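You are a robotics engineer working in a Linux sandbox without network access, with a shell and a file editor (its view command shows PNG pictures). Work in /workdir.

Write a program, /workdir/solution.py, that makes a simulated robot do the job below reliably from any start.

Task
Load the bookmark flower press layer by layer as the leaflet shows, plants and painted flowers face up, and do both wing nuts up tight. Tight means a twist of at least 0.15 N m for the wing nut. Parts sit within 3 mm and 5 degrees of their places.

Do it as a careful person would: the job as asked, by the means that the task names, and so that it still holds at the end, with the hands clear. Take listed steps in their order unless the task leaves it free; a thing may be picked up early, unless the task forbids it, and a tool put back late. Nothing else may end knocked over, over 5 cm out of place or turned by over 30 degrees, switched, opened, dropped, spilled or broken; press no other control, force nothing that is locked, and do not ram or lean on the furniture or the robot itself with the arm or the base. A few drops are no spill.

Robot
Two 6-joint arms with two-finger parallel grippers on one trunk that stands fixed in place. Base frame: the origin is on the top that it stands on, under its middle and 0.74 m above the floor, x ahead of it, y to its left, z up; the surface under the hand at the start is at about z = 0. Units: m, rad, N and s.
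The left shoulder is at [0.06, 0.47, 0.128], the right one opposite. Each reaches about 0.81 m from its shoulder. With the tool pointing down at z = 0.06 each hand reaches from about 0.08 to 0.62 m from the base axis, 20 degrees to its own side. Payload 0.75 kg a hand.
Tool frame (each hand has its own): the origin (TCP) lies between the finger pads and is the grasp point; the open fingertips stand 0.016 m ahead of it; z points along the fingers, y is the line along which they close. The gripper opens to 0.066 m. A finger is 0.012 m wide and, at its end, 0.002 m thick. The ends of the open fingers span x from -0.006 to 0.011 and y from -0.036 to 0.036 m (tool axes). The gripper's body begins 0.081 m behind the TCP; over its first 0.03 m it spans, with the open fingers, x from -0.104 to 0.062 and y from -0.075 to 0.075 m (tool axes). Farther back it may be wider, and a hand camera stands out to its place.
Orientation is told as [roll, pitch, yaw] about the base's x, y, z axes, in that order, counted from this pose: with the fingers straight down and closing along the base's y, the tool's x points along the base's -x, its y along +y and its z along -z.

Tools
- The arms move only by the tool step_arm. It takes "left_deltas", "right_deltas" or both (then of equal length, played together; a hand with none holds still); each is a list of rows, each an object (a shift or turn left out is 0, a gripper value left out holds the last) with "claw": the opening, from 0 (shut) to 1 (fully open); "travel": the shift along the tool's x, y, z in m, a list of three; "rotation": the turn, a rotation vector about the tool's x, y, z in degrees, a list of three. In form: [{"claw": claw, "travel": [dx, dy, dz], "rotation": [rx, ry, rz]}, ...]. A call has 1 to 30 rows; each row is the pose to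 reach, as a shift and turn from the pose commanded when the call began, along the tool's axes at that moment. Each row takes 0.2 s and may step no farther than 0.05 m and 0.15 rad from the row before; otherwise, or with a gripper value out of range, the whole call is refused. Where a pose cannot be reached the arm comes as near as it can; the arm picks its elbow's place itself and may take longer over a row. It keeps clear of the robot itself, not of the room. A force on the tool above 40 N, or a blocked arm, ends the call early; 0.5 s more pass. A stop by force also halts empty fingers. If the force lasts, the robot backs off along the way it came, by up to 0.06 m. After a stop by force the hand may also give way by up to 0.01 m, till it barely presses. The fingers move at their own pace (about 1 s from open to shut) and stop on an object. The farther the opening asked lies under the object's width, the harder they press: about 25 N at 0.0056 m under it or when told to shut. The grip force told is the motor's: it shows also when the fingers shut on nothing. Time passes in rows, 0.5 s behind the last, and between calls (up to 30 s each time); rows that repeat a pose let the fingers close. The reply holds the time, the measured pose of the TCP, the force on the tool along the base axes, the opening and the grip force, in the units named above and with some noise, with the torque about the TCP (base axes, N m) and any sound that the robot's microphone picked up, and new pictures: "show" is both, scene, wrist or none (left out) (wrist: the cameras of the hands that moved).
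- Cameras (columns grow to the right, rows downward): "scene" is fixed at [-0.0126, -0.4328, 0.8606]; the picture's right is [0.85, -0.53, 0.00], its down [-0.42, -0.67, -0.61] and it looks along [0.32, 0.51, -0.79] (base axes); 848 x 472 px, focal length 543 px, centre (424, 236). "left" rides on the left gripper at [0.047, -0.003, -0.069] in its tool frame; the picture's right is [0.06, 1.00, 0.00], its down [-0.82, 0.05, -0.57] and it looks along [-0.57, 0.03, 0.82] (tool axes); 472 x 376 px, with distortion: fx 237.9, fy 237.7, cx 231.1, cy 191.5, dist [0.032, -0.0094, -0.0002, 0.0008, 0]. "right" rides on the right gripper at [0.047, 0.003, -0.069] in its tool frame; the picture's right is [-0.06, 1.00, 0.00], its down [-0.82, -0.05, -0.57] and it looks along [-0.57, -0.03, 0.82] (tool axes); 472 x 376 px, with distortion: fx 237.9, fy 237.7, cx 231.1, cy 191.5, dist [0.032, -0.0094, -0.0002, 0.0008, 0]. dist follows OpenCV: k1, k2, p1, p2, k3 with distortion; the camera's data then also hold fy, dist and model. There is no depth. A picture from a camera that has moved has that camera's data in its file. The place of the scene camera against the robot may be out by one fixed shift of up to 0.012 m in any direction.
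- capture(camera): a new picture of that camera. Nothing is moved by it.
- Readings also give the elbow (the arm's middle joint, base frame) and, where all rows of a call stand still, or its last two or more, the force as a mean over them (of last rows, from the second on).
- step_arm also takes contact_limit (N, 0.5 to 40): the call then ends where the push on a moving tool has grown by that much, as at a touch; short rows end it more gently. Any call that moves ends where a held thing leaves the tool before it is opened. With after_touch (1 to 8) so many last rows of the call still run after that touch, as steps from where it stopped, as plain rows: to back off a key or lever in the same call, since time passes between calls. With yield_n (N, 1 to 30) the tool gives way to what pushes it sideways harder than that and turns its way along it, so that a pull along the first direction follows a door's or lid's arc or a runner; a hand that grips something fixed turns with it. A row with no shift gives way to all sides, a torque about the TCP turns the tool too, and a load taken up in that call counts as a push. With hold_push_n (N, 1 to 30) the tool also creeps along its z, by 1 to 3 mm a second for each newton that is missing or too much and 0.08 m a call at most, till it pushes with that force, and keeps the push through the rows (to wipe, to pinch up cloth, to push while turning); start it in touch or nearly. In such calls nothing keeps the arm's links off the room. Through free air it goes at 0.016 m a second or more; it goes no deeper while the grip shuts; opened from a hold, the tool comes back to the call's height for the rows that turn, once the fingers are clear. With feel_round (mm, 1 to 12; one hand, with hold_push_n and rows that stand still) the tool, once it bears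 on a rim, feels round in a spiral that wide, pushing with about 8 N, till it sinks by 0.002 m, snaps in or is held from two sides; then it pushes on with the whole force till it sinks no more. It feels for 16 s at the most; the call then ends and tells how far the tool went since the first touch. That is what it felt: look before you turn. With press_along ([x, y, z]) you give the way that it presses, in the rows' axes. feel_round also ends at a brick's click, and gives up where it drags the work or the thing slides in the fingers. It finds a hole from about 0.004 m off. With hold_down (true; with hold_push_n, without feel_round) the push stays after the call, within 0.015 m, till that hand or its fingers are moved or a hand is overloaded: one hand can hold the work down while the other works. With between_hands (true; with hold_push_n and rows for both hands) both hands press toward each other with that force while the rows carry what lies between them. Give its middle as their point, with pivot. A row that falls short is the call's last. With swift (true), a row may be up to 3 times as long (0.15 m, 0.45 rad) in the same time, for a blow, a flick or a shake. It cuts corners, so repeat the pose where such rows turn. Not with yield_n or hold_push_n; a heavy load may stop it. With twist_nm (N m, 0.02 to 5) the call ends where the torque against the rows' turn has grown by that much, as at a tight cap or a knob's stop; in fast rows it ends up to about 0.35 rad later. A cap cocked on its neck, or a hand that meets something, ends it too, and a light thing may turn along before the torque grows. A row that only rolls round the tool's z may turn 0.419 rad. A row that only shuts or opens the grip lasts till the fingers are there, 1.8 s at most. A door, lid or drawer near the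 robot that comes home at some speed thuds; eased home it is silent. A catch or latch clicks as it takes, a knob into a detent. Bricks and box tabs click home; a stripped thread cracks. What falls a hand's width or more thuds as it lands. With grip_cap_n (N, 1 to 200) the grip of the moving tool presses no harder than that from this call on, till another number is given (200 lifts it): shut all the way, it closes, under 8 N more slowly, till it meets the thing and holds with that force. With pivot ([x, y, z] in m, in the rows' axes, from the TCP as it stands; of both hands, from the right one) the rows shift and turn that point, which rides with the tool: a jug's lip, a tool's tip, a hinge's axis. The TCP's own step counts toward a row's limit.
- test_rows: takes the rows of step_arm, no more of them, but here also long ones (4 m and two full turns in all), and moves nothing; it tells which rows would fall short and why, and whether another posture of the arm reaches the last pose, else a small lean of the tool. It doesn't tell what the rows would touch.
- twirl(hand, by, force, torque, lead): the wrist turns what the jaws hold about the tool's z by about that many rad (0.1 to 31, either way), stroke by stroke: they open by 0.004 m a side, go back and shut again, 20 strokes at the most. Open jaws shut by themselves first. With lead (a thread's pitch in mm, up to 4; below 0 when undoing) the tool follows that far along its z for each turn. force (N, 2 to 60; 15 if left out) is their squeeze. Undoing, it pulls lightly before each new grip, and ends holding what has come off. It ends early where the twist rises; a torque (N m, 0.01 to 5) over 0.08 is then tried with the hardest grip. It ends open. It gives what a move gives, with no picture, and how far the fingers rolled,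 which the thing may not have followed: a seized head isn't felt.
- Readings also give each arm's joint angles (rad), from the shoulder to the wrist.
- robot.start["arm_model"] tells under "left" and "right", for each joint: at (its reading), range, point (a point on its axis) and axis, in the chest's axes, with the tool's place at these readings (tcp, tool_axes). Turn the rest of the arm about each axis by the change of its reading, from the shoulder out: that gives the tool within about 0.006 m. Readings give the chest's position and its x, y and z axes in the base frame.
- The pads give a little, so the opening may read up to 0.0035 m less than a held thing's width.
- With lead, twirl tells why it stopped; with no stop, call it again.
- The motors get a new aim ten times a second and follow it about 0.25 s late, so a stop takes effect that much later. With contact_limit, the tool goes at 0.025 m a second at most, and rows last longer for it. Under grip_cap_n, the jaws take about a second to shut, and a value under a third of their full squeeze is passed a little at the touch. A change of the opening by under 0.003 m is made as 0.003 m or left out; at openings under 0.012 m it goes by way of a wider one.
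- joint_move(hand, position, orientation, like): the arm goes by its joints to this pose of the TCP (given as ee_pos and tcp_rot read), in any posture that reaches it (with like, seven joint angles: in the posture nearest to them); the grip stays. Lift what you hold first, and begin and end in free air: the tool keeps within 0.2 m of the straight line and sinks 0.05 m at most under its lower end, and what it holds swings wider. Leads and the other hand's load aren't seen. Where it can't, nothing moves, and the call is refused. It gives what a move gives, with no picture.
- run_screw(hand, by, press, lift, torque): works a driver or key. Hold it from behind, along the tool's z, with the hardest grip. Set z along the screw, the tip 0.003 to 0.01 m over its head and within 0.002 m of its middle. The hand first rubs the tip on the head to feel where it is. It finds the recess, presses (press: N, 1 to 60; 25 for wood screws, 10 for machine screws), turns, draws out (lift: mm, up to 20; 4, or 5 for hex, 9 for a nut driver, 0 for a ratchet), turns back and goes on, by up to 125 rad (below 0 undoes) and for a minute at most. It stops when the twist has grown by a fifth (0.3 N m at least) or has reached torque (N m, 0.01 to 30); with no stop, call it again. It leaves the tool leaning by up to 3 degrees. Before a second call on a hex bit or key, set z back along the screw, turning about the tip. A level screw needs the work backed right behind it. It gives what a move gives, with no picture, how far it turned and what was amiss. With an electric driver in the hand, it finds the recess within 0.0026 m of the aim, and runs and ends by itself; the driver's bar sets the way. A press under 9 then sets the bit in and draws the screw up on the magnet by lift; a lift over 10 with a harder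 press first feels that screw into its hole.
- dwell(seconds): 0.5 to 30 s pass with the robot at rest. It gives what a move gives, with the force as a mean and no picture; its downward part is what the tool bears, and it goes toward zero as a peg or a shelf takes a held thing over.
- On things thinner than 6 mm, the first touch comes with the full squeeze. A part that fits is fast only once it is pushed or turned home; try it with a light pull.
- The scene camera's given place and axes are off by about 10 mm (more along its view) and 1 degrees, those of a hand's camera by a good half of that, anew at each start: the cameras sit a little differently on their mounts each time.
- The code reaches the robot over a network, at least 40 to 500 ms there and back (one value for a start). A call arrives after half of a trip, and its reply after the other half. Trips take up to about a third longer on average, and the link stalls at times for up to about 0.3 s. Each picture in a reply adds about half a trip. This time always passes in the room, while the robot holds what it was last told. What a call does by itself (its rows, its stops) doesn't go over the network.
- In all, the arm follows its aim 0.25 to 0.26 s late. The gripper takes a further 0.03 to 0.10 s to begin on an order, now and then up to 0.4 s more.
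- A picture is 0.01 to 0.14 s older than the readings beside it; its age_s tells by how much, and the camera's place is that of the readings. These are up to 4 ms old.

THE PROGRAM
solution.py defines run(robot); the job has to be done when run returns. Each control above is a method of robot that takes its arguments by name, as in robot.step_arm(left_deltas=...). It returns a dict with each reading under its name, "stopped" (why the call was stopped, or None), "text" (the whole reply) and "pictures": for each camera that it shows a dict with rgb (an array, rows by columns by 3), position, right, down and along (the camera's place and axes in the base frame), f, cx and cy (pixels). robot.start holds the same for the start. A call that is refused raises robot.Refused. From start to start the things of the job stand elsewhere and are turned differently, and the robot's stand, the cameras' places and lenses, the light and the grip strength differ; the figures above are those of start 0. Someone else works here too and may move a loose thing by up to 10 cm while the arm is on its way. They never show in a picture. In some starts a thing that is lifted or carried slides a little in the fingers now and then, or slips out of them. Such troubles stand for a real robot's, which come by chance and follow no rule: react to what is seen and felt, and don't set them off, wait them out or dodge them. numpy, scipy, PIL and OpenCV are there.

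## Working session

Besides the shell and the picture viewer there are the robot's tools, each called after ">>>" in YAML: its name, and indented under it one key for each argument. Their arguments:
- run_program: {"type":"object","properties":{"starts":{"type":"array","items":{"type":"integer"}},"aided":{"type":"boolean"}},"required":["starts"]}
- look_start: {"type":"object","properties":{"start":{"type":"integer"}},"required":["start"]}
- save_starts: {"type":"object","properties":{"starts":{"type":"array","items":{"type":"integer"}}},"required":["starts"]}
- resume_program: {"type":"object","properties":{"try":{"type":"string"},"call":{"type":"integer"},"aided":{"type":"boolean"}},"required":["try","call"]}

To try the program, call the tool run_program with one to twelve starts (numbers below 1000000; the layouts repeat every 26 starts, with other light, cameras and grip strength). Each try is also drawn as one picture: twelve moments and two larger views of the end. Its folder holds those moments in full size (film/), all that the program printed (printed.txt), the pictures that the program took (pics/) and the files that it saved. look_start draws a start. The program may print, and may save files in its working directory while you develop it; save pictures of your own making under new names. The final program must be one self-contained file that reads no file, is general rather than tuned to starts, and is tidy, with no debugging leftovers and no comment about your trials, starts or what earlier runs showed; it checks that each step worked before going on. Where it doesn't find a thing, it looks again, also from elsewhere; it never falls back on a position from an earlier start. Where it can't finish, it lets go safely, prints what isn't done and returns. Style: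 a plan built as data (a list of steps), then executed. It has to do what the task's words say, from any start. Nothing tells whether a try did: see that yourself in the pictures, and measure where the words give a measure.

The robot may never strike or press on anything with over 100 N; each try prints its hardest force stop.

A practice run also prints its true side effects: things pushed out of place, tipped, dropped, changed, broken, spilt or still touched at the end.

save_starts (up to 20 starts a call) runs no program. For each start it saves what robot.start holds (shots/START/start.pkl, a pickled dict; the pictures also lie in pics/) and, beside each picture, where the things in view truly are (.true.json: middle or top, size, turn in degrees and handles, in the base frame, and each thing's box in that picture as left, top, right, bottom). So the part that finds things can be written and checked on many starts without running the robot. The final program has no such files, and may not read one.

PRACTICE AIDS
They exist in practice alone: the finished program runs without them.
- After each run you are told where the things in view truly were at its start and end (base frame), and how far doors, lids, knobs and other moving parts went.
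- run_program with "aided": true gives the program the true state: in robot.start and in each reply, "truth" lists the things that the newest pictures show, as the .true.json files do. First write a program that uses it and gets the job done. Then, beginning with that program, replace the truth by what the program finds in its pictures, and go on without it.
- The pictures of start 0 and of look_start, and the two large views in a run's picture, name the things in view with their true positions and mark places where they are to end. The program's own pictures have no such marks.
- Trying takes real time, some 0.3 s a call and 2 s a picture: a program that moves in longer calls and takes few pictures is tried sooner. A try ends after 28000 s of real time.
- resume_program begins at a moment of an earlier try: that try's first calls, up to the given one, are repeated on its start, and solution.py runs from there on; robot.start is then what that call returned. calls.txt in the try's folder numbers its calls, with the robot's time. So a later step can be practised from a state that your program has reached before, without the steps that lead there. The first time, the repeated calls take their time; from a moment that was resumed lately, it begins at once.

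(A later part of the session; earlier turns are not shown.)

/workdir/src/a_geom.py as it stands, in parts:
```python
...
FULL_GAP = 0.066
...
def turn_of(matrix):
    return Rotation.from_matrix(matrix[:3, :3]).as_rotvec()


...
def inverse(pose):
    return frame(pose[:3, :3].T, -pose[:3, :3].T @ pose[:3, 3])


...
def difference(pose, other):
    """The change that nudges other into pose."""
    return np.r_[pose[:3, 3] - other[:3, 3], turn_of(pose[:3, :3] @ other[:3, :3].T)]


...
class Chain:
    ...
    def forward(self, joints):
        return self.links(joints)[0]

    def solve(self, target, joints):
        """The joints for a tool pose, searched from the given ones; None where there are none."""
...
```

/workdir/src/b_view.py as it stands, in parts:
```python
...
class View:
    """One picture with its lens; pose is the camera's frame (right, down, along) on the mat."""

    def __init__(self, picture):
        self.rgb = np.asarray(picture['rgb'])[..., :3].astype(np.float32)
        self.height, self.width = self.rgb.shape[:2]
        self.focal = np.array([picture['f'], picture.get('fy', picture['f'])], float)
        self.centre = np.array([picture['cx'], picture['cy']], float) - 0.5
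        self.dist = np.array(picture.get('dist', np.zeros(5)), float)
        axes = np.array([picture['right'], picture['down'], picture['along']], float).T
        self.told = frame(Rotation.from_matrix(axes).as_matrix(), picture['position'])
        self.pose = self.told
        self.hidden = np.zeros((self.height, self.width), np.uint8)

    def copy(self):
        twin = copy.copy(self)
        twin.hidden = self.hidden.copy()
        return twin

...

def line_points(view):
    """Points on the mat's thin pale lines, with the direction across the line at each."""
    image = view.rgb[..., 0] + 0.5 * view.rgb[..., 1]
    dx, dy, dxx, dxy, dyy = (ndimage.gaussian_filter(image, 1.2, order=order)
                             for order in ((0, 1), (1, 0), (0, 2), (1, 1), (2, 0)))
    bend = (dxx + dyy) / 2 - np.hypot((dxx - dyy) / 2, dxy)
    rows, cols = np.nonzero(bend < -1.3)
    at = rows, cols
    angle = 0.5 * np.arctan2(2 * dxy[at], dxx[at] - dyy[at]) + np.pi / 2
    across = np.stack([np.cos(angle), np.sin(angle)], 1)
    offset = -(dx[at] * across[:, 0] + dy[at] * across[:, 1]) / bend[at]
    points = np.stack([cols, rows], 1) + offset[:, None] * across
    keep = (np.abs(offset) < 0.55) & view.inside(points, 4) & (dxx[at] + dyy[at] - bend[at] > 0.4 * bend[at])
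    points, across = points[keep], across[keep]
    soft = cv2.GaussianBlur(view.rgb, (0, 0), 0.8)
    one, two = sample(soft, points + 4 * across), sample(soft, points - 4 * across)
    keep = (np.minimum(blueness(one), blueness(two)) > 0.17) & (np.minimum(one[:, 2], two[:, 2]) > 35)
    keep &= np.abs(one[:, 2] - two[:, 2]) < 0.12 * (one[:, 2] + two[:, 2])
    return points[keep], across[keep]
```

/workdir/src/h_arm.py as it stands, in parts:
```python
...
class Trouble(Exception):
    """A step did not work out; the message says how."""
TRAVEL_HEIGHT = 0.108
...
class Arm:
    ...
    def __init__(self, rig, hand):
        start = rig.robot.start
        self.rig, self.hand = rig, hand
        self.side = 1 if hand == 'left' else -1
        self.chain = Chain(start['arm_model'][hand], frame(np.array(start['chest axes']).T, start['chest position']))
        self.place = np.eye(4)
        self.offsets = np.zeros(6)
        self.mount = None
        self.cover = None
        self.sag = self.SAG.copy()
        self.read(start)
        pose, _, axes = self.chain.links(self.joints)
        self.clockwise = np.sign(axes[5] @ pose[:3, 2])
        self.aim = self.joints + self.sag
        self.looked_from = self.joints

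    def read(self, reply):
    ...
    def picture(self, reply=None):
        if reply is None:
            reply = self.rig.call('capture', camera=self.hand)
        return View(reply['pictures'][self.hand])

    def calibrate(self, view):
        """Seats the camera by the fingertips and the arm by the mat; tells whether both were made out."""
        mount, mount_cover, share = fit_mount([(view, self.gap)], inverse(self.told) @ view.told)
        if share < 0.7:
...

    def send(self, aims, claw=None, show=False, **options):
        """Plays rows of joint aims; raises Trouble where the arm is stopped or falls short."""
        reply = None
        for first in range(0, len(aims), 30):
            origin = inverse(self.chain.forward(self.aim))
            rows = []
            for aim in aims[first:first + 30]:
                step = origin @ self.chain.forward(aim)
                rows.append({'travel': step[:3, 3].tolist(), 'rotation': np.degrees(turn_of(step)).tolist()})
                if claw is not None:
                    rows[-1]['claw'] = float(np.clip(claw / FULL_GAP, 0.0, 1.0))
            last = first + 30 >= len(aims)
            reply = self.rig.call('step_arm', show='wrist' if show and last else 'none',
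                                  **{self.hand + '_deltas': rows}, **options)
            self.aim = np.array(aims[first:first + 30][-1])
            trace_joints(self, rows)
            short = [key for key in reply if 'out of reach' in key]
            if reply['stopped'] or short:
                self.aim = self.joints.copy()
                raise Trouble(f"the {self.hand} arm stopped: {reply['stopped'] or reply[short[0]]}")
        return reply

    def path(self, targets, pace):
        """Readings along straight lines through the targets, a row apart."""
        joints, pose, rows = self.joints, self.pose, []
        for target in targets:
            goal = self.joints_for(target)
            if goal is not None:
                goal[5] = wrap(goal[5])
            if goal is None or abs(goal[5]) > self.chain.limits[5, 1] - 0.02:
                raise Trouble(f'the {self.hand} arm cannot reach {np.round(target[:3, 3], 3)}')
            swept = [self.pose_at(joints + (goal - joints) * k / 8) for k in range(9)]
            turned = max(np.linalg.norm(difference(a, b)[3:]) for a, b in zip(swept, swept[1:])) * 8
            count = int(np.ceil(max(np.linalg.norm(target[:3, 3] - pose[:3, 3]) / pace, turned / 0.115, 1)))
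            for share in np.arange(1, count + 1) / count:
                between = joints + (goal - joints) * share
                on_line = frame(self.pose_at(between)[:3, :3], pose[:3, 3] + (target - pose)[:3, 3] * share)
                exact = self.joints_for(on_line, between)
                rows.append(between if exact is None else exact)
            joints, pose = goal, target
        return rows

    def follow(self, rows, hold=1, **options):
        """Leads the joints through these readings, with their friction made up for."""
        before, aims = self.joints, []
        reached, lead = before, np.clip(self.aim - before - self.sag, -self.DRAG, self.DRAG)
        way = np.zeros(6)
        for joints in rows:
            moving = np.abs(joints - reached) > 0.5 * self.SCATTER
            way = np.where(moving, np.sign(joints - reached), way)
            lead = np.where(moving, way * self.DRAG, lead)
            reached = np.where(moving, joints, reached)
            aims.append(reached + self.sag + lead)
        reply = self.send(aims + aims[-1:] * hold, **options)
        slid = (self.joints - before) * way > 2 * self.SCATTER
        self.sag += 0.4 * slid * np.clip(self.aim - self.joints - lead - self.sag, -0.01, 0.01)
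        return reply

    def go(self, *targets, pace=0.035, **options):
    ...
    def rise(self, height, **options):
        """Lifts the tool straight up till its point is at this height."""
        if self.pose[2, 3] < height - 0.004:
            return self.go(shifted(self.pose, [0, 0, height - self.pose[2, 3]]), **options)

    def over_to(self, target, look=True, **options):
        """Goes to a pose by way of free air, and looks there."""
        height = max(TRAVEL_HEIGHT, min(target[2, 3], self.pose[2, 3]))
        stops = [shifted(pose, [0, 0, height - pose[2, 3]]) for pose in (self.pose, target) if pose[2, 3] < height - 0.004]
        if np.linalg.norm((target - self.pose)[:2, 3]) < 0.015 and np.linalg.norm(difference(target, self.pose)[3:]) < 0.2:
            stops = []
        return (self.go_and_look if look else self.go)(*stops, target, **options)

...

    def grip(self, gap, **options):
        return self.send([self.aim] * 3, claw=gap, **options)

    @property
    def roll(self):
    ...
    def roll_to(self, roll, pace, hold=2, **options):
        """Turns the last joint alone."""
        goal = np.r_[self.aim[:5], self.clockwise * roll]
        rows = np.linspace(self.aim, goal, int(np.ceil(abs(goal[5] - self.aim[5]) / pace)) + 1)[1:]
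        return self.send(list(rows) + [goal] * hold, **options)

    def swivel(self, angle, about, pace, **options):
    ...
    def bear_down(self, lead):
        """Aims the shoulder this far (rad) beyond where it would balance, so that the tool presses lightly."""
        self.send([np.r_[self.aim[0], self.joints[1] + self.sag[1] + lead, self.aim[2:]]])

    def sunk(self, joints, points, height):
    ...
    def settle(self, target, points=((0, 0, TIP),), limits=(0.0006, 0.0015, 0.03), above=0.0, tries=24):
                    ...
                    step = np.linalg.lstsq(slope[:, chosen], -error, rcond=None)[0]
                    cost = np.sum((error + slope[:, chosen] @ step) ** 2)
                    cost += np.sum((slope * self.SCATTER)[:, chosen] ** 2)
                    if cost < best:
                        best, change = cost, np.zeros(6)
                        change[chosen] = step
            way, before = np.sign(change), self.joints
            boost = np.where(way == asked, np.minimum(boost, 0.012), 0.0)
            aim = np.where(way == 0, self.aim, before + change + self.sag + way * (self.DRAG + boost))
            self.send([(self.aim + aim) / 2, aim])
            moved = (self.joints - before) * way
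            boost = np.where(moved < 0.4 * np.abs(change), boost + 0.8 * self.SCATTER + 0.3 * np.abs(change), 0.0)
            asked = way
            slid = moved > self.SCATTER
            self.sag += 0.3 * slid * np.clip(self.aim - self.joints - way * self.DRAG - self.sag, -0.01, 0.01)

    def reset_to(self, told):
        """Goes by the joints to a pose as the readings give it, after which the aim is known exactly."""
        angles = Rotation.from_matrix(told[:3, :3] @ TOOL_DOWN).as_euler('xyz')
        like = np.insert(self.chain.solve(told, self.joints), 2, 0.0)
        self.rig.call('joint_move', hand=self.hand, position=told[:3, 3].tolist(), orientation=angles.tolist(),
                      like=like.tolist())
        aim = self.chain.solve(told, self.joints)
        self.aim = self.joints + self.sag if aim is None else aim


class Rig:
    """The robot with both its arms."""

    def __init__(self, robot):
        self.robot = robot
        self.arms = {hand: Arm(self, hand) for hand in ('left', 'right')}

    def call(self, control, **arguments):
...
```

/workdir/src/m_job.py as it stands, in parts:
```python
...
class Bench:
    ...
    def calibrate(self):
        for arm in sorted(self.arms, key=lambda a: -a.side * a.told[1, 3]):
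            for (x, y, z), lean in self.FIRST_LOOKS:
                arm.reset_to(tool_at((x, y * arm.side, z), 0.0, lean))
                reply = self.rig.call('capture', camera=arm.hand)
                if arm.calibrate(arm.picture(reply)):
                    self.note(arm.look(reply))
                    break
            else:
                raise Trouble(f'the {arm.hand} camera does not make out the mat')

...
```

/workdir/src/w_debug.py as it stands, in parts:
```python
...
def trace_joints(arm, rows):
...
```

```bash
cd /workdir; cat src/c_grid.py src/d_edges.py
```

```text
# ---------------------------------------------------------------- the mat's grid as a ruler

MAT_TOP = 0.008
MAT_HALF = np.array([0.16, 0.39])
GRID = 0.0497
GRID_LINES = (1e-3 * np.array([-148.36, -98.83, -49.32, 0.22, 49.15, 98.74, 147.4]),
              1e-3 * np.array([-348.0, -299.03, -249.02, -198.92, -149.14, -99.19, -49.65, 0.35,
                               49.58, 99.13, 149.1, 198.87, 248.96, 298.27, 348.29]))


def nearest_line(axis, value):
    level = np.empty_like(value)
    for k, lines in enumerate(GRID_LINES):
        level[axis == k] = lines[np.abs(value[axis == k, None] - lines).argmin(1)]
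    return level


class Grid:
    """The grid lines seen in one picture; they give the camera's pose over the mat."""

    def __init__(self, view):
        self.view = view
        self.focal = float(view.focal[0])
        points, across = line_points(view)
        shown = view.clear(points)
        points, across = points[shown], across[shown]
        self.rays = view.rays(points)
        self.planes = unit(np.cross(self.rays, view.rays(points + across[:, ::-1] * [1, -1])))

    def spots(self, pose, chosen=slice(None)):
        rays = self.rays[chosen] @ pose[:3, :3].T
        return pose[:2, 3] + rays[:, :2] * (MAT_TOP - pose[2, 3]) / np.minimum(rays[:, 2:], -1e-3)

    def families(self, pose):
        """For each point the axis across its line, and how far the line is from running square to it."""
        skew = (self.planes @ pose[:3, :3].T)[:, [1, 0]]
        axis = np.abs(skew).argmin(1)
        return axis, skew[np.arange(len(axis)), axis]

    def errors(self, pose, chosen, axis, level):
        """Distances in pixels from the points to their lines."""
        planes = np.zeros((len(axis), 3))
        planes[np.arange(len(axis)), axis] = pose[2, 3] - MAT_TOP
        planes[:, 2] = level - pose[axis, 3]
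        planes = planes @ pose[:3, :3]
        return self.focal * (planes * self.rays[chosen]).sum(1) / np.linalg.norm(planes[:, :2], axis=1)

    def match(self, pose, reach):
        axis, skew = self.families(pose)
        spots = self.spots(pose)
        value = spots[np.arange(len(axis)), axis]
        level = nearest_line(axis, value)
        error = self.errors(pose, slice(None), axis, level)
        near = np.linalg.norm(spots - pose[:2, 3], axis=1) < 3.2 * pose[2, 3]
        chosen = near & (np.abs(skew) < 0.1) & (np.abs(error) < reach) & (np.abs(value - level) < 0.012)
        return chosen, axis[chosen], level[chosen]

    def rough(self, guess):
        """Turns the guess till the lines run square, then slides it till they fall on the grid."""
        def lean(pose, change):
            return nudged(pose, np.r_[0, 0, 0, change])

        pose, _ = robust_fit(lambda p: self.families(p)[1] / 0.05, guess, lean, POSE_STEPS[3:],
                             [2, 2, 1, 1, 0.5, 0.5, 0.3], lambda p: difference(p, guess)[3:] / 0.05)
        axis, skew = self.families(pose)
        height = pose[2, 3] - MAT_TOP
        reach = (self.spots(pose) - pose[:2, 3]) / height
        good = (np.abs(skew) < 0.04) & (np.linalg.norm(reach, axis=1) < 2.0)
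        heights = height + np.linspace(-0.025, 0.025, 101)
        waves = np.array([np.exp(2j * np.pi / GRID * np.outer(heights, reach[good & (axis == k), k])).sum(1)
                          for k in (0, 1)])
        best = (np.abs(waves).sum(0) * (1 - 30 * (heights - height) ** 2)).argmax()
        place = -np.angle(waves[:, best]) * GRID / (2 * np.pi)
        place = guess[:2, 3] + wrap(place - guess[:2, 3], GRID)
        return frame(pose[:3, :3], (*place, MAT_TOP + heights[best]))

    def refine(self, pose, guess, spread):
        """The pose that fits best, its covariance and the number of points that bear it out."""
        cover = np.diag(spread ** 2)
        for reach in (8.0, 4.0, 2.0, 1.0):
            chosen, axis, level = self.match(pose, reach)
            pose, cover = robust_fit(lambda p: self.errors(p, chosen, axis, level) / 2.0, pose, nudged, POSE_STEPS,
                                     [reach / 6] * 2, lambda p: difference(p, guess) / spread)
        return pose, cover, int(self.match(pose, 0.7)[0].sum())

    def locate(self, guess, spread):
        if len(self.rays) < 60:
            return guess, np.diag(spread ** 2), 0
        fits = [self.refine(first, guess, spread) for first in (guess, self.rough(guess))]
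        return max(fits, key=lambda fit: fit[2] * np.exp(-0.003 * np.sum((difference(fit[0], guess) / spread) ** 2)))

    def first_fix(self, told):
        """The camera's pose over the mat from a rough pose over the table; the mat's rim tells which lines show."""
        if len(self.rays) < 200:
            return None
        level = (self.planes @ told[:3, :3].T)
        heading = np.angle(np.exp(4j * np.arctan2(level[:, 1], level[:, 0])).sum()) / 4
        square = flat_frame(0, 0, 0, -heading) @ told
        pose = self.rough(shifted(square, np.r_[-np.median(self.spots(square), 0), 0]))
        view = self.view
        pixels = np.stack(np.meshgrid(np.arange(4, view.width, 5), np.arange(4, view.height, 5)), -1).reshape(-1, 2)
        pixels = pixels[view.clear(pixels)]
        view.pose = pose
        spots = view.on_level(pixels, MAT_TOP)[:, :2]
        colours = sample(view.rgb, pixels)
        near = np.linalg.norm(spots - pose[:2, 3], axis=1) < 0.6
        mat, table = spots[near & is_mat(colours)], spots[near & is_table(colours)]
        shifts = GRID * np.array(list(itertools.product(range(-5, 6), range(-9, 10))))
        scores = np.array([(np.abs(mat + shift) < MAT_HALF).all(1).sum()
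                           - (np.abs(table + shift) < MAT_HALF).all(1).sum() for shift in shifts])
        best, second = np.argsort(-scores)[:2]
        if scores[best] - scores[second] < 20:
            return None
        pose = shifted(pose, np.r_[shifts[best], 0])
        pose, _, count = self.refine(pose, pose, np.array([0.01] * 3 + [0.03] * 3))
        return pose if count > 200 else None


# ---------------------------------------------------------------- fitting outlines

def normals_in(view, pose, points, along, outward):
    """Pixels of outline points (pose: the thing in the camera's frame) and the outward normals there."""
    pixels = view.pixels(apply(pose, points))
    tangent = unit(view.pixels(apply(pose, points + 1e-4 * along)) - pixels)
    normals = tangent[:, ::-1] * [1, -1]
    side = ((view.pixels(apply(pose, points + 1e-4 * outward)) - pixels) * normals).sum(1)
    return pixels, normals * np.where(side < 0, -1, 1)[:, None]


def find_edges(image, pixels, normals, reach, inner=None, outer=None):
    """The sharpest edge along each normal, and its steepness.

    In a grey image only rises count. inner(colours) and outer(colours) weigh an edge by what lies next to it.
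    """
    offsets = np.arange(-reach - 3.0, reach + 3.01, 0.5)
    profile = sample(image, pixels[:, None] + offsets[None, :, None] * normals[:, None])
    rise = 2 * ndimage.gaussian_filter1d(profile, 1.2, axis=1, order=1)
    if image.ndim == 3:
        rise = np.linalg.norm(rise, axis=2) / np.sqrt(3)
    peaks = (rise[:, 5:-5] >= rise[:, 4:-6]) & (rise[:, 5:-5] >= rise[:, 6:-4])
    worth = peaks * rise[:, 5:-5] * (1 - 0.5 * (offsets[5:-5] / (reach + 1)) ** 2)
    if inner is not None:
        worth = worth * inner(profile[:, :-10])
    if outer is not None:
        worth = worth * outer(profile[:, 10:])
    rows, best = np.arange(len(worth)), worth.argmax(1) + 5
    before, peak, after = rise[rows, best - 1], rise[rows, best], rise[rows, best + 1]
    between = np.clip((after - before) / np.maximum(2 * (2 * peak - before - after), 1e-6), -0.5, 0.5)
    return pixels + (offsets[best] + 0.5 * between)[:, None] * normals, worth.max(1)


def finger_outline(gap, side):
    """The corners of one finger's outline as its camera sees it, in the tool's frame."""
    corners = np.array([[0.01395, 0.01558, -0.014], [0.0083, 0.001, 0.016], [0.0083, 0.0, 0.016],
                        [-0.0019, 0.0, 0.016], [-0.01593, 0.00393, -0.024]])
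    corners[:, 1] = (corners[:, 1] + gap / 2) * side
    return corners


def finger_edges(gap, side):
    corners = finger_outline(gap, side)
    points, along, outward = [], [], []
    for start, count, out in ((0, 14, (1, 0, 0)), (2, 10, (0, -side, 0)), (3, 16, (0, -side, 0))):
        run = corners[start + 1] - corners[start]
        points.append(corners[start] + np.outer(np.linspace(0.15, 0.85, count), run))
        along.append(np.tile(unit(run), (count, 1)))
        outward.append(np.tile(out, (count, 1)))
    return [np.vstack(part).astype(float) for part in (points, along, outward)]


def hide_fingers(view, mount, gap):
    for side in (-1, 1):
        corners = finger_outline(gap, side)
        top = corners[1] + np.outer(np.linspace(2.4, 0, 8), corners[0] - corners[1])
        bottom = corners[3] + np.outer(np.linspace(0, 2.4, 8), corners[4] - corners[3])
        pixels = view.pixels(apply(inverse(mount), np.vstack([top, corners[2], bottom])))
        view.hide(np.vstack([pixels, [view.centre + [side * 900, 900]]]))


def fit_mount(shots, told):
    """The camera's true frame in the tool's, from (view, finger gap) pairs; its covariance; the share that fits."""
    spread = np.array([0.008, 0.008, 0.012, 0.012, 0.012, 0.012])
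    models = [(view, finger_edges(gap, side)) for view, gap in shots for side in (-1, 1)]

    def fitted(mount, found, width):
        def errors(pose):
            return np.concatenate([((view.pixels(apply(inverse(pose), model[0])) - spots) * normals).sum(1)[good]
                                   for (view, model), (spots, normals, good) in zip(models, found)])
        mount, cover = robust_fit(errors, mount, nudged, POSE_STEPS, width, lambda p: difference(p, told) / spread)
        return mount, cover, errors(mount)

    found = []
    shifts = np.stack(np.meshgrid(np.arange(-70, 71, 2), np.arange(-70, 71, 2)), -1).reshape(-1, 1, 2)
    for view, model in models:
        pixels, normals = normals_in(view, inverse(told), *model)
        light = np.clip(cv2.GaussianBlur(view.rgb.max(2), (0, 0), 1.0), 45, 85)
        score = (sample(light, pixels + shifts + 3 * normals) - sample(light, pixels + shifts - 3 * normals)).sum(1)
        found.append((pixels + shifts[score.argmax()], normals, np.ones(len(pixels), bool)))
    mount, cover, error = fitted(told, found, [50, 20, 8, 4])
    for reach in (6, 4, 2, 2):
        found = []
        for view, model in models:
            pixels, normals = normals_in(view, inverse(mount), *model)
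            light = view.rgb.max(2)
            spots, rise = find_edges(np.minimum(light, 95) if reach > 2 else light, pixels, normals, reach)
            found.append((spots, normals, (rise > 6) & view.inside(spots)))
        mount, cover, error = fitted(mount, found, [reach / 4] * 2)
    return mount, cover, float((np.abs(error) < 0.8).sum()) / (40 * len(models))


def fit_outline(views, shape, guess, spread, reaches=(10, 6, 3, 2, 1.5), axes=None):
    """The pose of a shape, the share of its visible outline that fits, and the covariance.

    spread says how far the guess may be out, along and about the given axes (the mat's, if left out).
    """
    basis = np.kron(np.eye(2), np.eye(3) if axes is None else axes[:3, :3])
    pose, cover, error, shown = guess, np.diag(np.square(spread)), np.zeros(0), 0
    for reach in reaches:
        found = [shape.find(view, pose, reach) for view in views]
        weights = np.concatenate([part[3] for part in found])
        shown = len(weights)
        if np.count_nonzero(weights) < 10:
            return pose, 0.0, cover

        def errors(state):
            return weights * np.concatenate([((view.project(apply(state, points)) - spots) * normals).sum(1)
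                                             for view, (points, spots, normals, _) in zip(views, found)])
        pose, cover = robust_fit(errors, pose, nudged, POSE_STEPS, [reach / 3, reach / 4],
                                 lambda p: difference(p, guess) @ basis / spread)
        error = errors(pose)[weights > 0] / np.sqrt(weights[weights > 0])
    return pose, float((np.abs(error) < 0.8).sum()) / max(shown, 30), cover


def circle(count):
    """Unit vectors round the z axis, and the directions along the circle at them."""
    angle = np.linspace(0, 2 * np.pi, count, endpoint=False)
    ring = np.stack([np.cos(angle), np.sin(angle), 0 * angle], 1)
    return ring, np.cross([0, 0, 1.0], ring)


NO_EDGES = (np.zeros((0, 3)), np.zeros((0, 2)), np.zeros((0, 2)), np.zeros(0))


class Flat:
    """A flat part with holes. Its frame: the middle of the top face, x along it, z up."""

    half, height, holes = np.zeros(2), 0.0, np.zeros((1, 3))

    def corners(self):
        return np.array([[x * self.half[0], y * self.half[1], z] for z in (0, -self.height)
                         for x, y in ((-1, -1), (1, -1), (1, 1), (-1, 1))])

    @property
    def box(self):
        return np.r_[-self.half, -self.height], np.r_[self.half, 0.0]

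    def mouths(self):
        """Where the bolts go in."""
        return self.holes - [0, 0, self.height]

    def rim(self, eye, points, along, outward):
        """Edge points with their weights; a wall that shows too narrow to be told apart counts by its middle."""
        sight = eye - points
        depth = np.linalg.norm(np.cross(sight, along), axis=1) * np.linalg.norm(sight, axis=1)
        wall = self.height * (sight * outward).sum(1) / depth
        narrow = (wall > 0) & (wall < 0.008)
        return points - np.outer(narrow, [0, 0, self.height / 2]), along, outward, np.where(wall < 0.001, 1.0, 0.4)

    def hide(self, view, pose, margin=3):
        corners = self.corners()
        points = apply(pose, (corners[:, None, None] + (corners[:, None] - corners[:, None, None])
                              * np.linspace(0, 1, 7)[:, None]).reshape(-1, 3))
        points = points[apply(inverse(view.pose), points)[:, 2] > 0.015]
        if len(points) > 2:
            view.hide(cv2.convexHull(view.project(points).astype(np.float32))[:, 0], margin)

    def find(self, view, pose, reach):
        """The outline points that show, where their edges are found, the normals, and weights (0: no edge)."""
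        seen = inverse(view.pose) @ pose
        face = view.pixels(apply(seen, self.face()))
        points, along, outward, weight = self.edges(inverse(seen)[:3, 3])
        pixels, normals = normals_in(view, seen, points, along, outward)
        shown = view.clear(pixels + 2 * normals) & view.clear(pixels - 2 * normals)
        shown &= apply(seen, points)[:, 2] > 0.02
        if view.clear(face).sum() < 12 or shown.sum() < 12:
            return NO_EDGES
        colour = np.median(sample(view.rgb, face[view.clear(face)]), 0)

        def like_top(colours):
            tint = np.linalg.norm(unit(colours + 10) - unit(colour + 10), axis=-1)
            shade = np.minimum(colours.sum(-1) / (colour.sum() + 1), 0.85) / 0.85
            return np.exp(-(tint / 0.12) ** 2) * shade ** 3

        spots, rise = find_edges(view.rgb, pixels[shown], normals[shown], reach, like_top)
        return points[shown], spots, normals[shown], weight[shown] * np.clip(rise / 12, 0, 1) * (rise > 3)


class Slab(Flat):
    """A board or a sheet."""

    def __init__(self, length, width, height, drilled=True):
        self.half = np.array([length, width]) / 2
        self.height = height
        self.holes = np.array([[-HOLE_SPAN / 2, 0, 0], [HOLE_SPAN / 2, 0, 0]])
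        self.drilled = drilled

    def face(self):
        x, y = np.meshgrid(np.linspace(-0.92, 0.92, 60), np.linspace(-0.85, 0.85, 15))
        return np.stack([x.ravel() * self.half[0], y.ravel() * self.half[1], 0 * x.ravel()], 1)

    def edges(self, eye):
        """Outline points seen from eye: places, directions along and outward, and how sharply each is defined."""
        parts = []
        for axis, count in ((0, 16), (1, 44)):
            for sign in (-1, 1):
                along, outward = np.eye(3)[1 - axis], sign * np.eye(3)[axis]
                points = np.outer(np.linspace(-1, 1, count) * (self.half[1 - axis] - 0.004), along)
                points += outward * self.half[axis]
                parts.append(self.rim(eye, points, np.tile(along, (count, 1)), np.tile(outward, (count, 1))))
        ring, along = circle(20)
        for hole in self.holes if self.drilled else ():
            parts.append((hole + HOLE_RADIUS * ring, along, -ring, np.ones(20)))
        return [np.concatenate(part) for part in zip(*parts)]


class Washer(Flat):
    half, height, bore = np.array([0.01, 0.01]), 0.002, 0.0035

    def __init__(self, drilled=True):
        self.drilled = drilled

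    def face(self):
        return np.vstack([radius * circle(24)[0] for radius in (0.0055, 0.008)])

    def edges(self, eye):
        ring, along = circle(48)
        parts = [self.rim(eye, self.half[0] * ring, along, ring)]
        if self.drilled:
            parts.append((self.bore * ring[::2], along[::2], -ring[::2], np.ones(24)))
        return [np.concatenate(part) for part in zip(*parts)]


HOLE_SPAN = 0.166
HOLE_RADIUS = 0.0038
STRIP = Slab(0.19, 0.054, 0.004)
BOARD = Slab(0.2, 0.058, 0.012)
BASE = Slab(0.2, 0.058, 0.014, drilled=False)
WASHER = Washer()
THREADED_BOARD = Slab(0.2, 0.058, 0.012, drilled=False)
THREADED_WASHER = Washer(drilled=False)
BASE_TOP = MAT_TOP + BASE.height
BOLT_TOP = 0.068


def greyness(rgb):
    return np.exp(-((rgb.max(-1) - rgb.min(-1)) / (rgb.max(-1) + 10) / 0.2) ** 2)


class Bolts:
    """The bright upper parts of both bolts, in the frame of the base; a bolt with a washer is told by the washer."""

    RADIUS, TIP_RADIUS, CHAMFER, BRIGHT_FROM = 0.003, 0.0021, 0.0009, 0.044

    def __init__(self, stack_top, washers=()):
        self.washers = {end: [end * HOLE_SPAN / 2, 0, stack_top + WASHER.height - BASE_TOP] for end in washers}
        self.heights = np.arange(BOLT_TOP - 0.0015, max(stack_top + 0.002, self.BRIGHT_FROM), -0.0012) - BASE_TOP
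        self.tips = BASE.holes + [0, 0, BOLT_TOP - BASE_TOP]

    def shafts(self):
        return BASE.holes[:, None] + np.outer(self.heights, [0, 0, 1.0])

    def find(self, view, pose, reach):
        seen = inverse(view.pose) @ pose
        eye, parts = inverse(seen)[:3, 3], [NO_EDGES]
        ring, along = circle(24)
        for place in self.washers.values():
            points, spots, normals, weights = THREADED_WASHER.find(view, pose @ frame(None, place), reach)
            parts.append((points + place, spots, normals, 0.5 * weights))
        for end, tip, shaft in zip((-1, 1), self.tips, self.shafts()):
            depth = apply(seen, tip)[2]
            if depth < 0.03 or end in self.washers:
                continue
            radius = view.focal[0] * self.RADIUS / depth
            side = unit(np.cross([0, 0, 1.0], eye - tip))
            outward = np.repeat([side, -side], len(shaft), 0)
            lines = [(np.vstack([shaft, shaft]) + self.RADIUS * outward, np.tile([0, 0, 1.0], (len(outward), 1)),
                      outward, view.rgb, greyness, min(reach, radius))]
            if radius > 3.5:
                away = ring @ (tip - eye) / (eye - tip)[2]
                far = away > 0.3 * away.max()
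                crest = np.where(away[:, None] > 1, self.TIP_RADIUS * ring, self.RADIUS * ring - [0, 0, self.CHAMFER])
                lines.append((tip + crest[far], along[far], ring[far], view.rgb, greyness, min(reach, 0.5 * radius)))
                lines.append((tip + self.TIP_RADIUS * ring[~far], along[~far], ring[~far], -view.rgb.min(2), None,
                              min(reach, 0.3 * radius)))
            for points, run, out, image, inner, span in lines:
                pixels, normals = normals_in(view, seen, points, run, out)
                shown = view.clear(pixels + 2 * normals) & view.clear(pixels - 2 * normals)
                if shown.any():
                    spots, rise = find_edges(image, pixels[shown], normals[shown], np.ceil(2 * span) / 2, inner)
                    parts.append((points[shown], spots, normals[shown], np.clip(rise / 12, 0, 1) * (rise > 3)))
        return [np.concatenate(part) for part in zip(*parts)]
```

```bash
cd /workdir; ls runs | tail -8; for s in 0 5 9 19; do echo "== $s"; grep -n -B9 -A2 'dipped' runs/019_start$s/trace.txt | grep -v ' look ' | cut -c1-170; done | head -120; cat dev.py; cat v.py
```

```text
015_start3
016_start3
017_start3
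018_start3
019_start0
019_start19
019_start5
019_start9
== 0
== 5
== 9
346-c289 t491 held [-0.1 -0.   0.2  0.  -7.3  2.8] 0.99
347-c289 t491 press [-15.7   0.9] 1.00 [-15.3   0.3] 90.06 1.00 [0.8 0.3 9.4]
349-c290 t493 held [ 0.1  0.  -0.3 -0.9 -4.3 -1.4] 0.97
350-c293 t496 settle 3 worst 0.23
352-c294 t0 held [ 0.   0.  -0.1  2.1 -3.4  0.2] 0.94
354-c298 t0 held [  0.   -0.1   1.   39.8  30.1 -28.4] 0.96
355:c298 t0 dipped [ 0.8  1.5 -1.6] [ 17.3 -32.2] [1.2 1.6 9.2]
357-c299 t507 held [ 0.1  0.1 -0.4 -8.9  3.8 -9.6] 0.97
--
576-c515 t974 held [-0.2 -0.1  0.7 -0.  -4.8 -0.9] 0.97
577-c515 t974 press [-22.3  -0.6] 1.00 [-22.8  -0.1] 85.73 1.00 [0.8 0.4 9.4]
579-c516 t976 held [-0.2 -0.   0.4 -1.   2.  -0.5] 1.00
580-c518 t978 settle 2 worst 1.00
582-c519 t0 held [ 0.2 -0.  -0.4  1.9 -3.4  0.6] 0.99
584-c521 t0 held [ -1.    0.    0.1   1.  -51.4   0.5] 0.99
585:c521 t0 dipped [ 0.1  1.2 -1.7] [  3.8 -65.4] [ 0.6 -1.9  3.7]
587-c522 t986 held [ 1.5  0.1 -1.6 -3.1 68.3 -5.3] 0.99
== 19
395-c326 t648 held [-0.1  0.   0.2 -0.2  4.   2.9] 0.99
396-c326 t648 press [-14.5  -0.9] 1.00 [-14.1  -0.4] 90.22 1.00 [0.8 0.3 9.4]
398-c327 t650 held [ 0.  -0.1 -0.2  3.6 -0.6 -1.7] 0.97
399-c329 t653 settle 2 worst 0.42
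401-c330 t0 held [-0.1 -0.   0.2  1.3  1.   0.5] 1.00
403-c333 t0 held [ 0.2 -0.1 -0.3  8.6  5.6 -2.3] 1.00
404:c333 t0 dipped [ 0.1 -0.3 -1.5] [6.2 7. ] [1.2 0.5 5.3]
406-c334 t663 held [-0.2  0.  -0.7  6.7 36.2 -4.8] 0.94
--
709-c634 t1298 held [ 0.3  0.  -0.3 -1.7  2.9  1.4] 0.96
710-c634 t1298 press [-13.5  -0.3] 1.00 [-13.    0.3] 86.71 1.00 [0.8 0.4 9.4]
712-c635 t1300 held [-0.2  0.   0.3 -1.7 -1.6 -2.2] 0.94
713-c642 t1308 settle 7 worst 0.69
715-c643 t0 held [ 0.1 -0.  -0.1 -2.7  5.8 -0.1] 0.93
717-c646 t0 held [-0.2 -0.   0.2  2.5 -0.1 -4.2] 0.75
718:c646 t0 dipped [-7.  -7.3 -2.4] [63.8 12.4] [-7.   5.5  0.5]
720-c647 t1318 held [ 0.1 -0.1 -0.2  4.2 -2.1 -2.6] 0.84
import glob,pickle,json,os
for f in sorted(glob.glob('/workdir/src/[a-w]_*.py')): exec(compile(open(f).read(),f,'exec'))
np.set_printoptions(precision=4,suppress=True,linewidth=170)
def load(path):
    p=json.load(open(path[:-4]+'.json')); p['rgb']=cv2.imread(path)[...,::-1]; return View(p)
def bgr(v,k=1):
    im=np.ascontiguousarray(v.rgb[...,::-1]).astype(np.uint8)
    return cv2.resize(im,None,fx=k,fy=k,interpolation=cv2.INTER_CUBIC) if k!=1 else im
def dots(im,pts,col=(0,0,255),k=1,r=0):
    for p in np.reshape(pts,(-1,2)):
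        if np.abs(p).max()<5000: cv2.circle(im,tuple(np.round((p+.5)*k-.5).astype(int)),r,col,-1)
    return im
def montage(ims,n,path='/workdir/tmp/a.png'):
    ims=list(ims)
    while len(ims)%n: ims.append(ims[0]*0)
    cv2.imwrite(path,np.vstack([np.hstack(ims[i:i+n]) for i in range(0,len(ims),n)]))
def rectify(v,z,x0,x1,y0,y1,res):
    X,Y=np.meshgrid(np.arange(x1,x0,-res),np.arange(y1,y0,-res),indexing='ij')
    px=v.project(np.stack([X,Y,X*0+z],-1)).astype(np.float32)
    return cv2.remap(bgr(v),px[...,0],px[...,1],cv2.INTER_CUBIC)
SPREAD=np.array([.02,.02,.02,.08,.08,.08])
def tool(r,h): return frame(Rotation.from_euler('xyz',r[h+'_tcp_rot']).as_matrix()@TOOL_DOWN,r[h+'_ee_pos'])
MATY={0:.035,20:.035,14:.085,19:.085,22:.085}
def matpose(s): return flat_frame(.375,MATY.get(s%26,-.015),0,0)
NOM=[(STRIP,flat_frame(x,y,.021,np.pi/2)) for x in(-.1,-.005,.09) for y in(-.255,.255)]+[(BASE,flat_frame(-.015,0,.022,np.pi/2)),(BOARD,flat_frame(.095,0,.02,np.pi/2))]
DEBUG['offline']=True
def vload(run,n):
    s=pickle.load(open(f'{run}/views/{n:03d}.pkl','rb')); v=View.__new__(View); v.__dict__.update(s)
    v.rgb=v.rgb.astype(np.float32); v.hidden=np.unpackbits(v.hidden)[:v.height*v.width].reshape(v.height,v.width).copy(); return v
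def lastrun(s=None): return sorted(glob.glob('/workdir/runs/*_start%s'%('*' if s is None else s)))[-1]
def allviews():
    out=[]
    for s in pickle.load(open('/workdir/tmp/V.pkl','rb')):
        v=View.__new__(View); v.__dict__.update(s); v.rgb=v.rgb.astype(np.float32); out.append(v)
    return out
def show(run,ns,k=1.3,n=3):
    ims=[]
    for i in ns:
        im=bgr(vload(run,i),k); cv2.putText(im,str(i),(5,20),0,.7,(0,0,255),2); ims.append(im)
    montage(ims,n)
def crop(v,p,k=4,size=400,poses=(),label=None):
    M=np.array([[k,0,size/2-k*p[0]],[0,k,size/2-k*p[1]]])
    im=cv2.warpAffine(bgr(v),M,(size,size),flags=cv2.INTER_CUBIC)
    for pose,col in zip(poses,((0,0,255),(0,255,0),(255,0,255))):
        for _,px in NUT.outlines(v,pose):
            cv2.polylines(im,[np.round((px*k+M[:,2])*16).astype(np.int32)],True,col,1,cv2.LINE_AA,4)
    if label is not None: cv2.putText(im,str(label),(5,20),0,.7,(0,0,255),2)
    return im
def tips(run,ns,k=3,size=480,n=4,z=.012):
    run=glob.glob('/workdir/runs/'+run+'*')[0]
    montage([crop(v,v.project(apply(v.tool,[0,0,z])),k,size,label=i) for i in ns for v in [vload(run,i)]],n)
import sys
from dev import *
run=glob.glob('/workdir/runs/'+sys.argv[1]+'*')[0]; ns=[int(a) for a in sys.argv[2:]]
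show(run,ns,1.3 if len(ns)>4 else 1.8,3 if len(ns)>4 else min(2,len(ns)))
```

```bash
cd /workdir; cp -r src tmp/src_v1; python - <<'EOF'
import re
def sub(path, old, new, count=1):
    s=open(path).read()
    assert s.count(old)>=1, (path, old)
    open(path,'w').write(s.replace(old,new,count))

p='src/h_arm.py'
sub(p,"""        self.cover = None
        self.sag = self.SAG.copy()
""","""        self.cover = None
        self.tint = np.ones(3)
        self.sag = self.SAG.copy()
        self.adrift = False
""")
sub(p,"""        return View(reply['pictures'][self.hand])

    def calibrate(self, view):
        \"\"\"Seats the camera by the fingertips and the arm by the mat; tells whether both were made out.\"\"\"
""","""        return View(reply['pictures'][self.hand], self.tint)

    def calibrate(self, reply):
        \"\"\"Seats the camera by the fingertips and the arm by the mat; tells whether both were made out.\"\"\"
        self.tint = colour_cast(reply['pictures'][self.hand])
        view = self.picture(reply)
""")
s=open(p).read()
a=s.index("    def send(self, aims"); b=s.index("    def path(self")
s=s[:a]+'''    def spaced(self, aims):
        """The aims, with more put between those that lie too far apart for one row."""
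        rows = [self.aim]
        for aim in aims:
            step = difference(self.chain.forward(aim), self.chain.forward(rows[-1]))
            most = 0.415 if np.array_equal(aim[:5], rows[-1][:5]) else 0.145
            count = int(max(np.linalg.norm(step[:3]) / 0.048, np.linalg.norm(step[3:]) / most)) + 1
            rows += list(np.linspace(rows[-1], aim, count + 1)[1:])
        return rows[1:]

    def send(self, aims, claw=None, claw_from=0, show=False, **options):
        """Plays rows of joint aims; raises Trouble where the arm is stopped or falls short."""
        aims, reply = self.spaced(aims), None
        for first in range(0, len(aims), 30):
            origin = inverse(self.chain.forward(self.aim))
            rows = []
            for number, aim in enumerate(aims[first:first + 30], first):
                step = origin @ self.chain.forward(aim)
                rows.append({'travel': step[:3, 3].tolist(), 'rotation': np.degrees(turn_of(step)).tolist()})
                if claw is not None and number >= claw_from:
                    rows[-1]['claw'] = float(np.clip(claw / FULL_GAP, 0.0, 1.0))
            last = first + 30 >= len(aims)
            reply = self.rig.call('step_arm', show='wrist' if show and last else 'none',
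                                  **{self.hand + '_deltas': rows}, **options)
            self.aim = aims[first:first + 30][-1]
            trace_joints(self, rows)
            short = [reply[key] for key in reply if 'out of reach' in key]
            if reply['stopped'] or short:
                for arm in self.rig.arms.values() if reply['stopped'] else [self]:
                    arm.aim, arm.adrift = arm.joints.copy(), True
                raise Trouble(f"the {self.hand} arm stopped: {reply['stopped'] or short[0]}")
        return reply

'''+s[b:]
open(p,'w').write(s)
sub(p,"""        reached, lead = before, np.clip(self.aim - before - self.sag, -self.DRAG, self.DRAG)
        way = np.zeros(6)
        for joints in rows:
            moving = np.abs(joints - reached) > 0.5 * self.SCATTER
            way = np.where(moving, np.sign(joints - reached), way)
            lead = np.where(moving, way * self.DRAG, lead)
            reached = np.where(moving, joints, reached)
            aims.append(reached + self.sag + lead)
        reply = self.send(aims + aims[-1:] * hold, **options)
        slid = (self.joints - before) * way > 2 * self.SCATTER
        self.sag += 0.4 * slid * np.clip(self.aim - self.joints - lead - self.sag, -0.01, 0.01)
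        return reply
""","""        reached, way = before, np.zeros(6)
        for joints in rows:
            moving = np.abs(joints - reached) > 0.5 * self.SCATTER
            way = np.where(moving, np.sign(joints - reached), way)
            reached = np.where(moving, joints, reached)
            aims.append(reached + self.sag + way * self.DRAG)
        reply = self.send(aims + aims[-1:] * hold, **options)
        self.learn_sag(way, (self.joints - before) * way > 2 * self.SCATTER, 0.4)
        return reply

    def learn_sag(self, way, slid, rate):
        \"\"\"Joints that have just slid show how far off their aim they balance.\"\"\"
        self.sag += rate * slid * np.clip(self.aim - self.joints - way * self.DRAG - self.sag, -0.01, 0.01)
""")
sub(p,"""        \"\"\"Goes to a pose by way of free air, and looks there.\"\"\"
""","""        \"\"\"Goes to a pose by way of free air, and looks there.\"\"\"
        if self.adrift:
            self.rise(TRAVEL_HEIGHT + 0.01, pace=0.015)
            self.reset_to(self.chain.forward(self.joints + self.SAG))
""")
sub(p,"""    def grip(self, gap, **options):
        return self.send([self.aim] * 3, claw=gap, **options)
""","""    def grip(self, gap, **options):
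        \"\"\"Sets the fingers, with the joints aimed where they balance.\"\"\"
        return self.send([self.joints + self.sag] * 3, claw=gap, claw_from=1, **options)
""")
sub(p,"""        \"\"\"Turns the last joint alone.\"\"\"
        goal = np.r_[self.aim[:5], self.clockwise * roll]
        rows = np.linspace(self.aim, goal, int(np.ceil(abs(goal[5] - self.aim[5]) / pace)) + 1)[1:]
        return self.send(list(rows) + [goal] * hold, **options)
""","""        \"\"\"Turns the last joint alone; the fingers, if they are to be set, go first.\"\"\"
        goal = np.r_[self.aim[:5], self.clockwise * roll]
        rows = np.linspace(self.aim, goal, int(np.ceil(abs(goal[5] - self.aim[5]) / pace)) + 1)
        return self.send(list(rows[0 if 'claw' in options else 1:]) + [goal] * hold, **options)
""")
sub(p,"""        \"\"\"Aims the shoulder this far (rad) beyond where it would balance, so that the tool presses lightly.\"\"\"
        self.send([np.r_[self.aim[0], self.joints[1] + self.sag[1] + lead, self.aim[2:]]])
""","""        \"\"\"Aims the joints where they balance, but the shoulder this far (rad) beyond, to press lightly.\"\"\"
        self.send([self.joints + self.sag + [0, lead, 0, 0, 0, 0]])
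""")
sub(p,"""            aim = np.where(way == 0, self.aim, before + change + self.sag + way * (self.DRAG + boost))
""","""            aim = before + change + self.sag + way * (self.DRAG + boost)
""")
sub(p,"""            slid = moved > self.SCATTER
            self.sag += 0.3 * slid * np.clip(self.aim - self.joints - way * self.DRAG - self.sag, -0.01, 0.01)
""","""            self.learn_sag(way, moved > self.SCATTER, 0.3)
""")
sub(p,"""        like = np.insert(self.chain.solve(told, self.joints), 2, 0.0)
        self.rig.call('joint_move', hand=self.hand, position=told[:3, 3].tolist(), orientation=angles.tolist(),
                      like=like.tolist())
        aim = self.chain.solve(told, self.joints)
        self.aim = self.joints + self.sag if aim is None else aim
""","""        aim = self.chain.solve(told, self.joints)
        self.adrift = False
        self.rig.call('joint_move', hand=self.hand, position=told[:3, 3].tolist(), orientation=angles.tolist(),
                      like=np.insert(aim, 2, 0.0).tolist())
        self.aim, self.sag = aim, self.SAG.copy()
""")

p='src/b_view.py'
sub(p,"""    def __init__(self, picture):
        self.rgb = np.asarray(picture['rgb'])[..., :3].astype(np.float32)
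""","""    def __init__(self, picture, tint=(1.0, 1.0, 1.0)):
        self.rgb = np.minimum(np.asarray(picture['rgb'])[..., :3] / tint, 255 / max(tint)).astype(np.float32)
""")
sub(p,"""def line_points(view):""","""def colour_cast(picture):
    \"\"\"By what factors a camera tints red, green and blue, told by the table's pale green.\"\"\"
    red, green, blue = np.asarray(picture['rgb'], float)[..., :3].reshape(-1, 3).T
    table = (green >= 1.03 * red) & (green > 0.97 * blue) & (blue > 0.65 * green) & (red > 0.6 * green)
    table &= (green > 70) & (green < 250)
    if table.sum() < 2000:
        return np.ones(3)
    ratios = np.median(np.c_[red, green, blue][table] / green[table, None], 0)
    return np.clip(ratios / [0.8, 1.0, 0.88], 0.88, 1.12)


def line_points(view):""")
sub('src/m_job.py',"if arm.calibrate(arm.picture(reply)):","if arm.calibrate(reply):")
EOF
ls runs/019_start0 runs/019_start0/pics | head -30; ls shots/0 shots/0/pics; grep -n "washer" runs/019_start0/trace.txt | head -20
```

```text
runs/019_start0:
calls.txt
film
film.png
joints.txt
pics
printed.txt
solution.py
state_1.pkl
state_2.pkl
state_3.pkl
state_4.pkl
state_5.pkl
state_6.pkl
state_7.pkl
state_8.pkl
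trace.txt
views

runs/019_start0/pics:
000_left.json
000_left.png
000_right.json
000_right.png
000_scene.json
000_scene.png
002_left.json
002_left.png
005_right.json
005_right.png
shots/0:
pics
start.pkl

shots/0/pics:
000_left.json
000_left.png
000_left.true.json
000_right.json
000_right.png
000_right.true.json
000_scene.json
000_scene.png
000_scene.true.json
2:c2 t0 noted [('card', [-100.0, 255.0, 21.0]), ('blotter', [90.0, 255.0, 21.0]), ('fern sheet', [-5.0, 255.0, 21.0]), ('washer', [-115.0, 25.0, 19.0])]
7:c6 t16 noted [('card', [-17.0, 9.0, 37.0]), ('washer', [-115.0, -25.0, 19.0]), ('washer', [-115.0, 25.0, 19.0])]
88:c81 t135 noted [('blotter', [-100.0, -255.0, 21.0]), ('washer', [-115.0, -25.0, 19.0])]
234:c201 t322 === STEP ('lay', 'washer', -1)
236:c203 t329 noted [('washer', [-115.0, 25.0, 19.0]), ('washer', [-115.0, -25.0, 19.0])]
238:c204 t331 grasp washer right [-115.3   24.9   19. ] 0.00413187415976326 held [ 2.   0.  11.1] cost 0.20
258:c224 t360    TRUTH washer [0.36, -0.048, 0.059] -36.0 0 
259:c224 t360    TRUTH washer [0.26, 0.01, 0.018] -90.0 0 
262:c224 t360 === STEP ('lay', 'washer', 1)
264:c226 t367 noted [('washer', [-115.0, -25.0, 19.0])]
266:c227 t368 grasp washer left [-115.2  -25.1   19. ] 0.0013176107950051462 held [ 3.  0. 11.] cost 0.00
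296:c268 t422 TROUBLE the washer does not lie in its place
304:c268 t422    TRUTH washer [0.36, -0.047, 0.059] -36.0 0 
305:c268 t422    TRUTH washer [0.361, 0.118, 0.066] -134.0 44 
344:c297 t512 TROUBLE no washer is to be seen
352:c297 t512    TRUTH washer [0.36, -0.047, 0.059] -36.0 0 
353:c297 t512    TRUTH washer [0.361, 0.118, 0.066] -134.0 44 
393:c325 t601 TROUBLE no washer is to be seen
401:c325 t601    TRUTH washer [0.36, -0.047, 0.059] -36.0 0 
402:c325 t601    TRUTH washer [0.361, 0.118, 0.066] -134.0 44 
```

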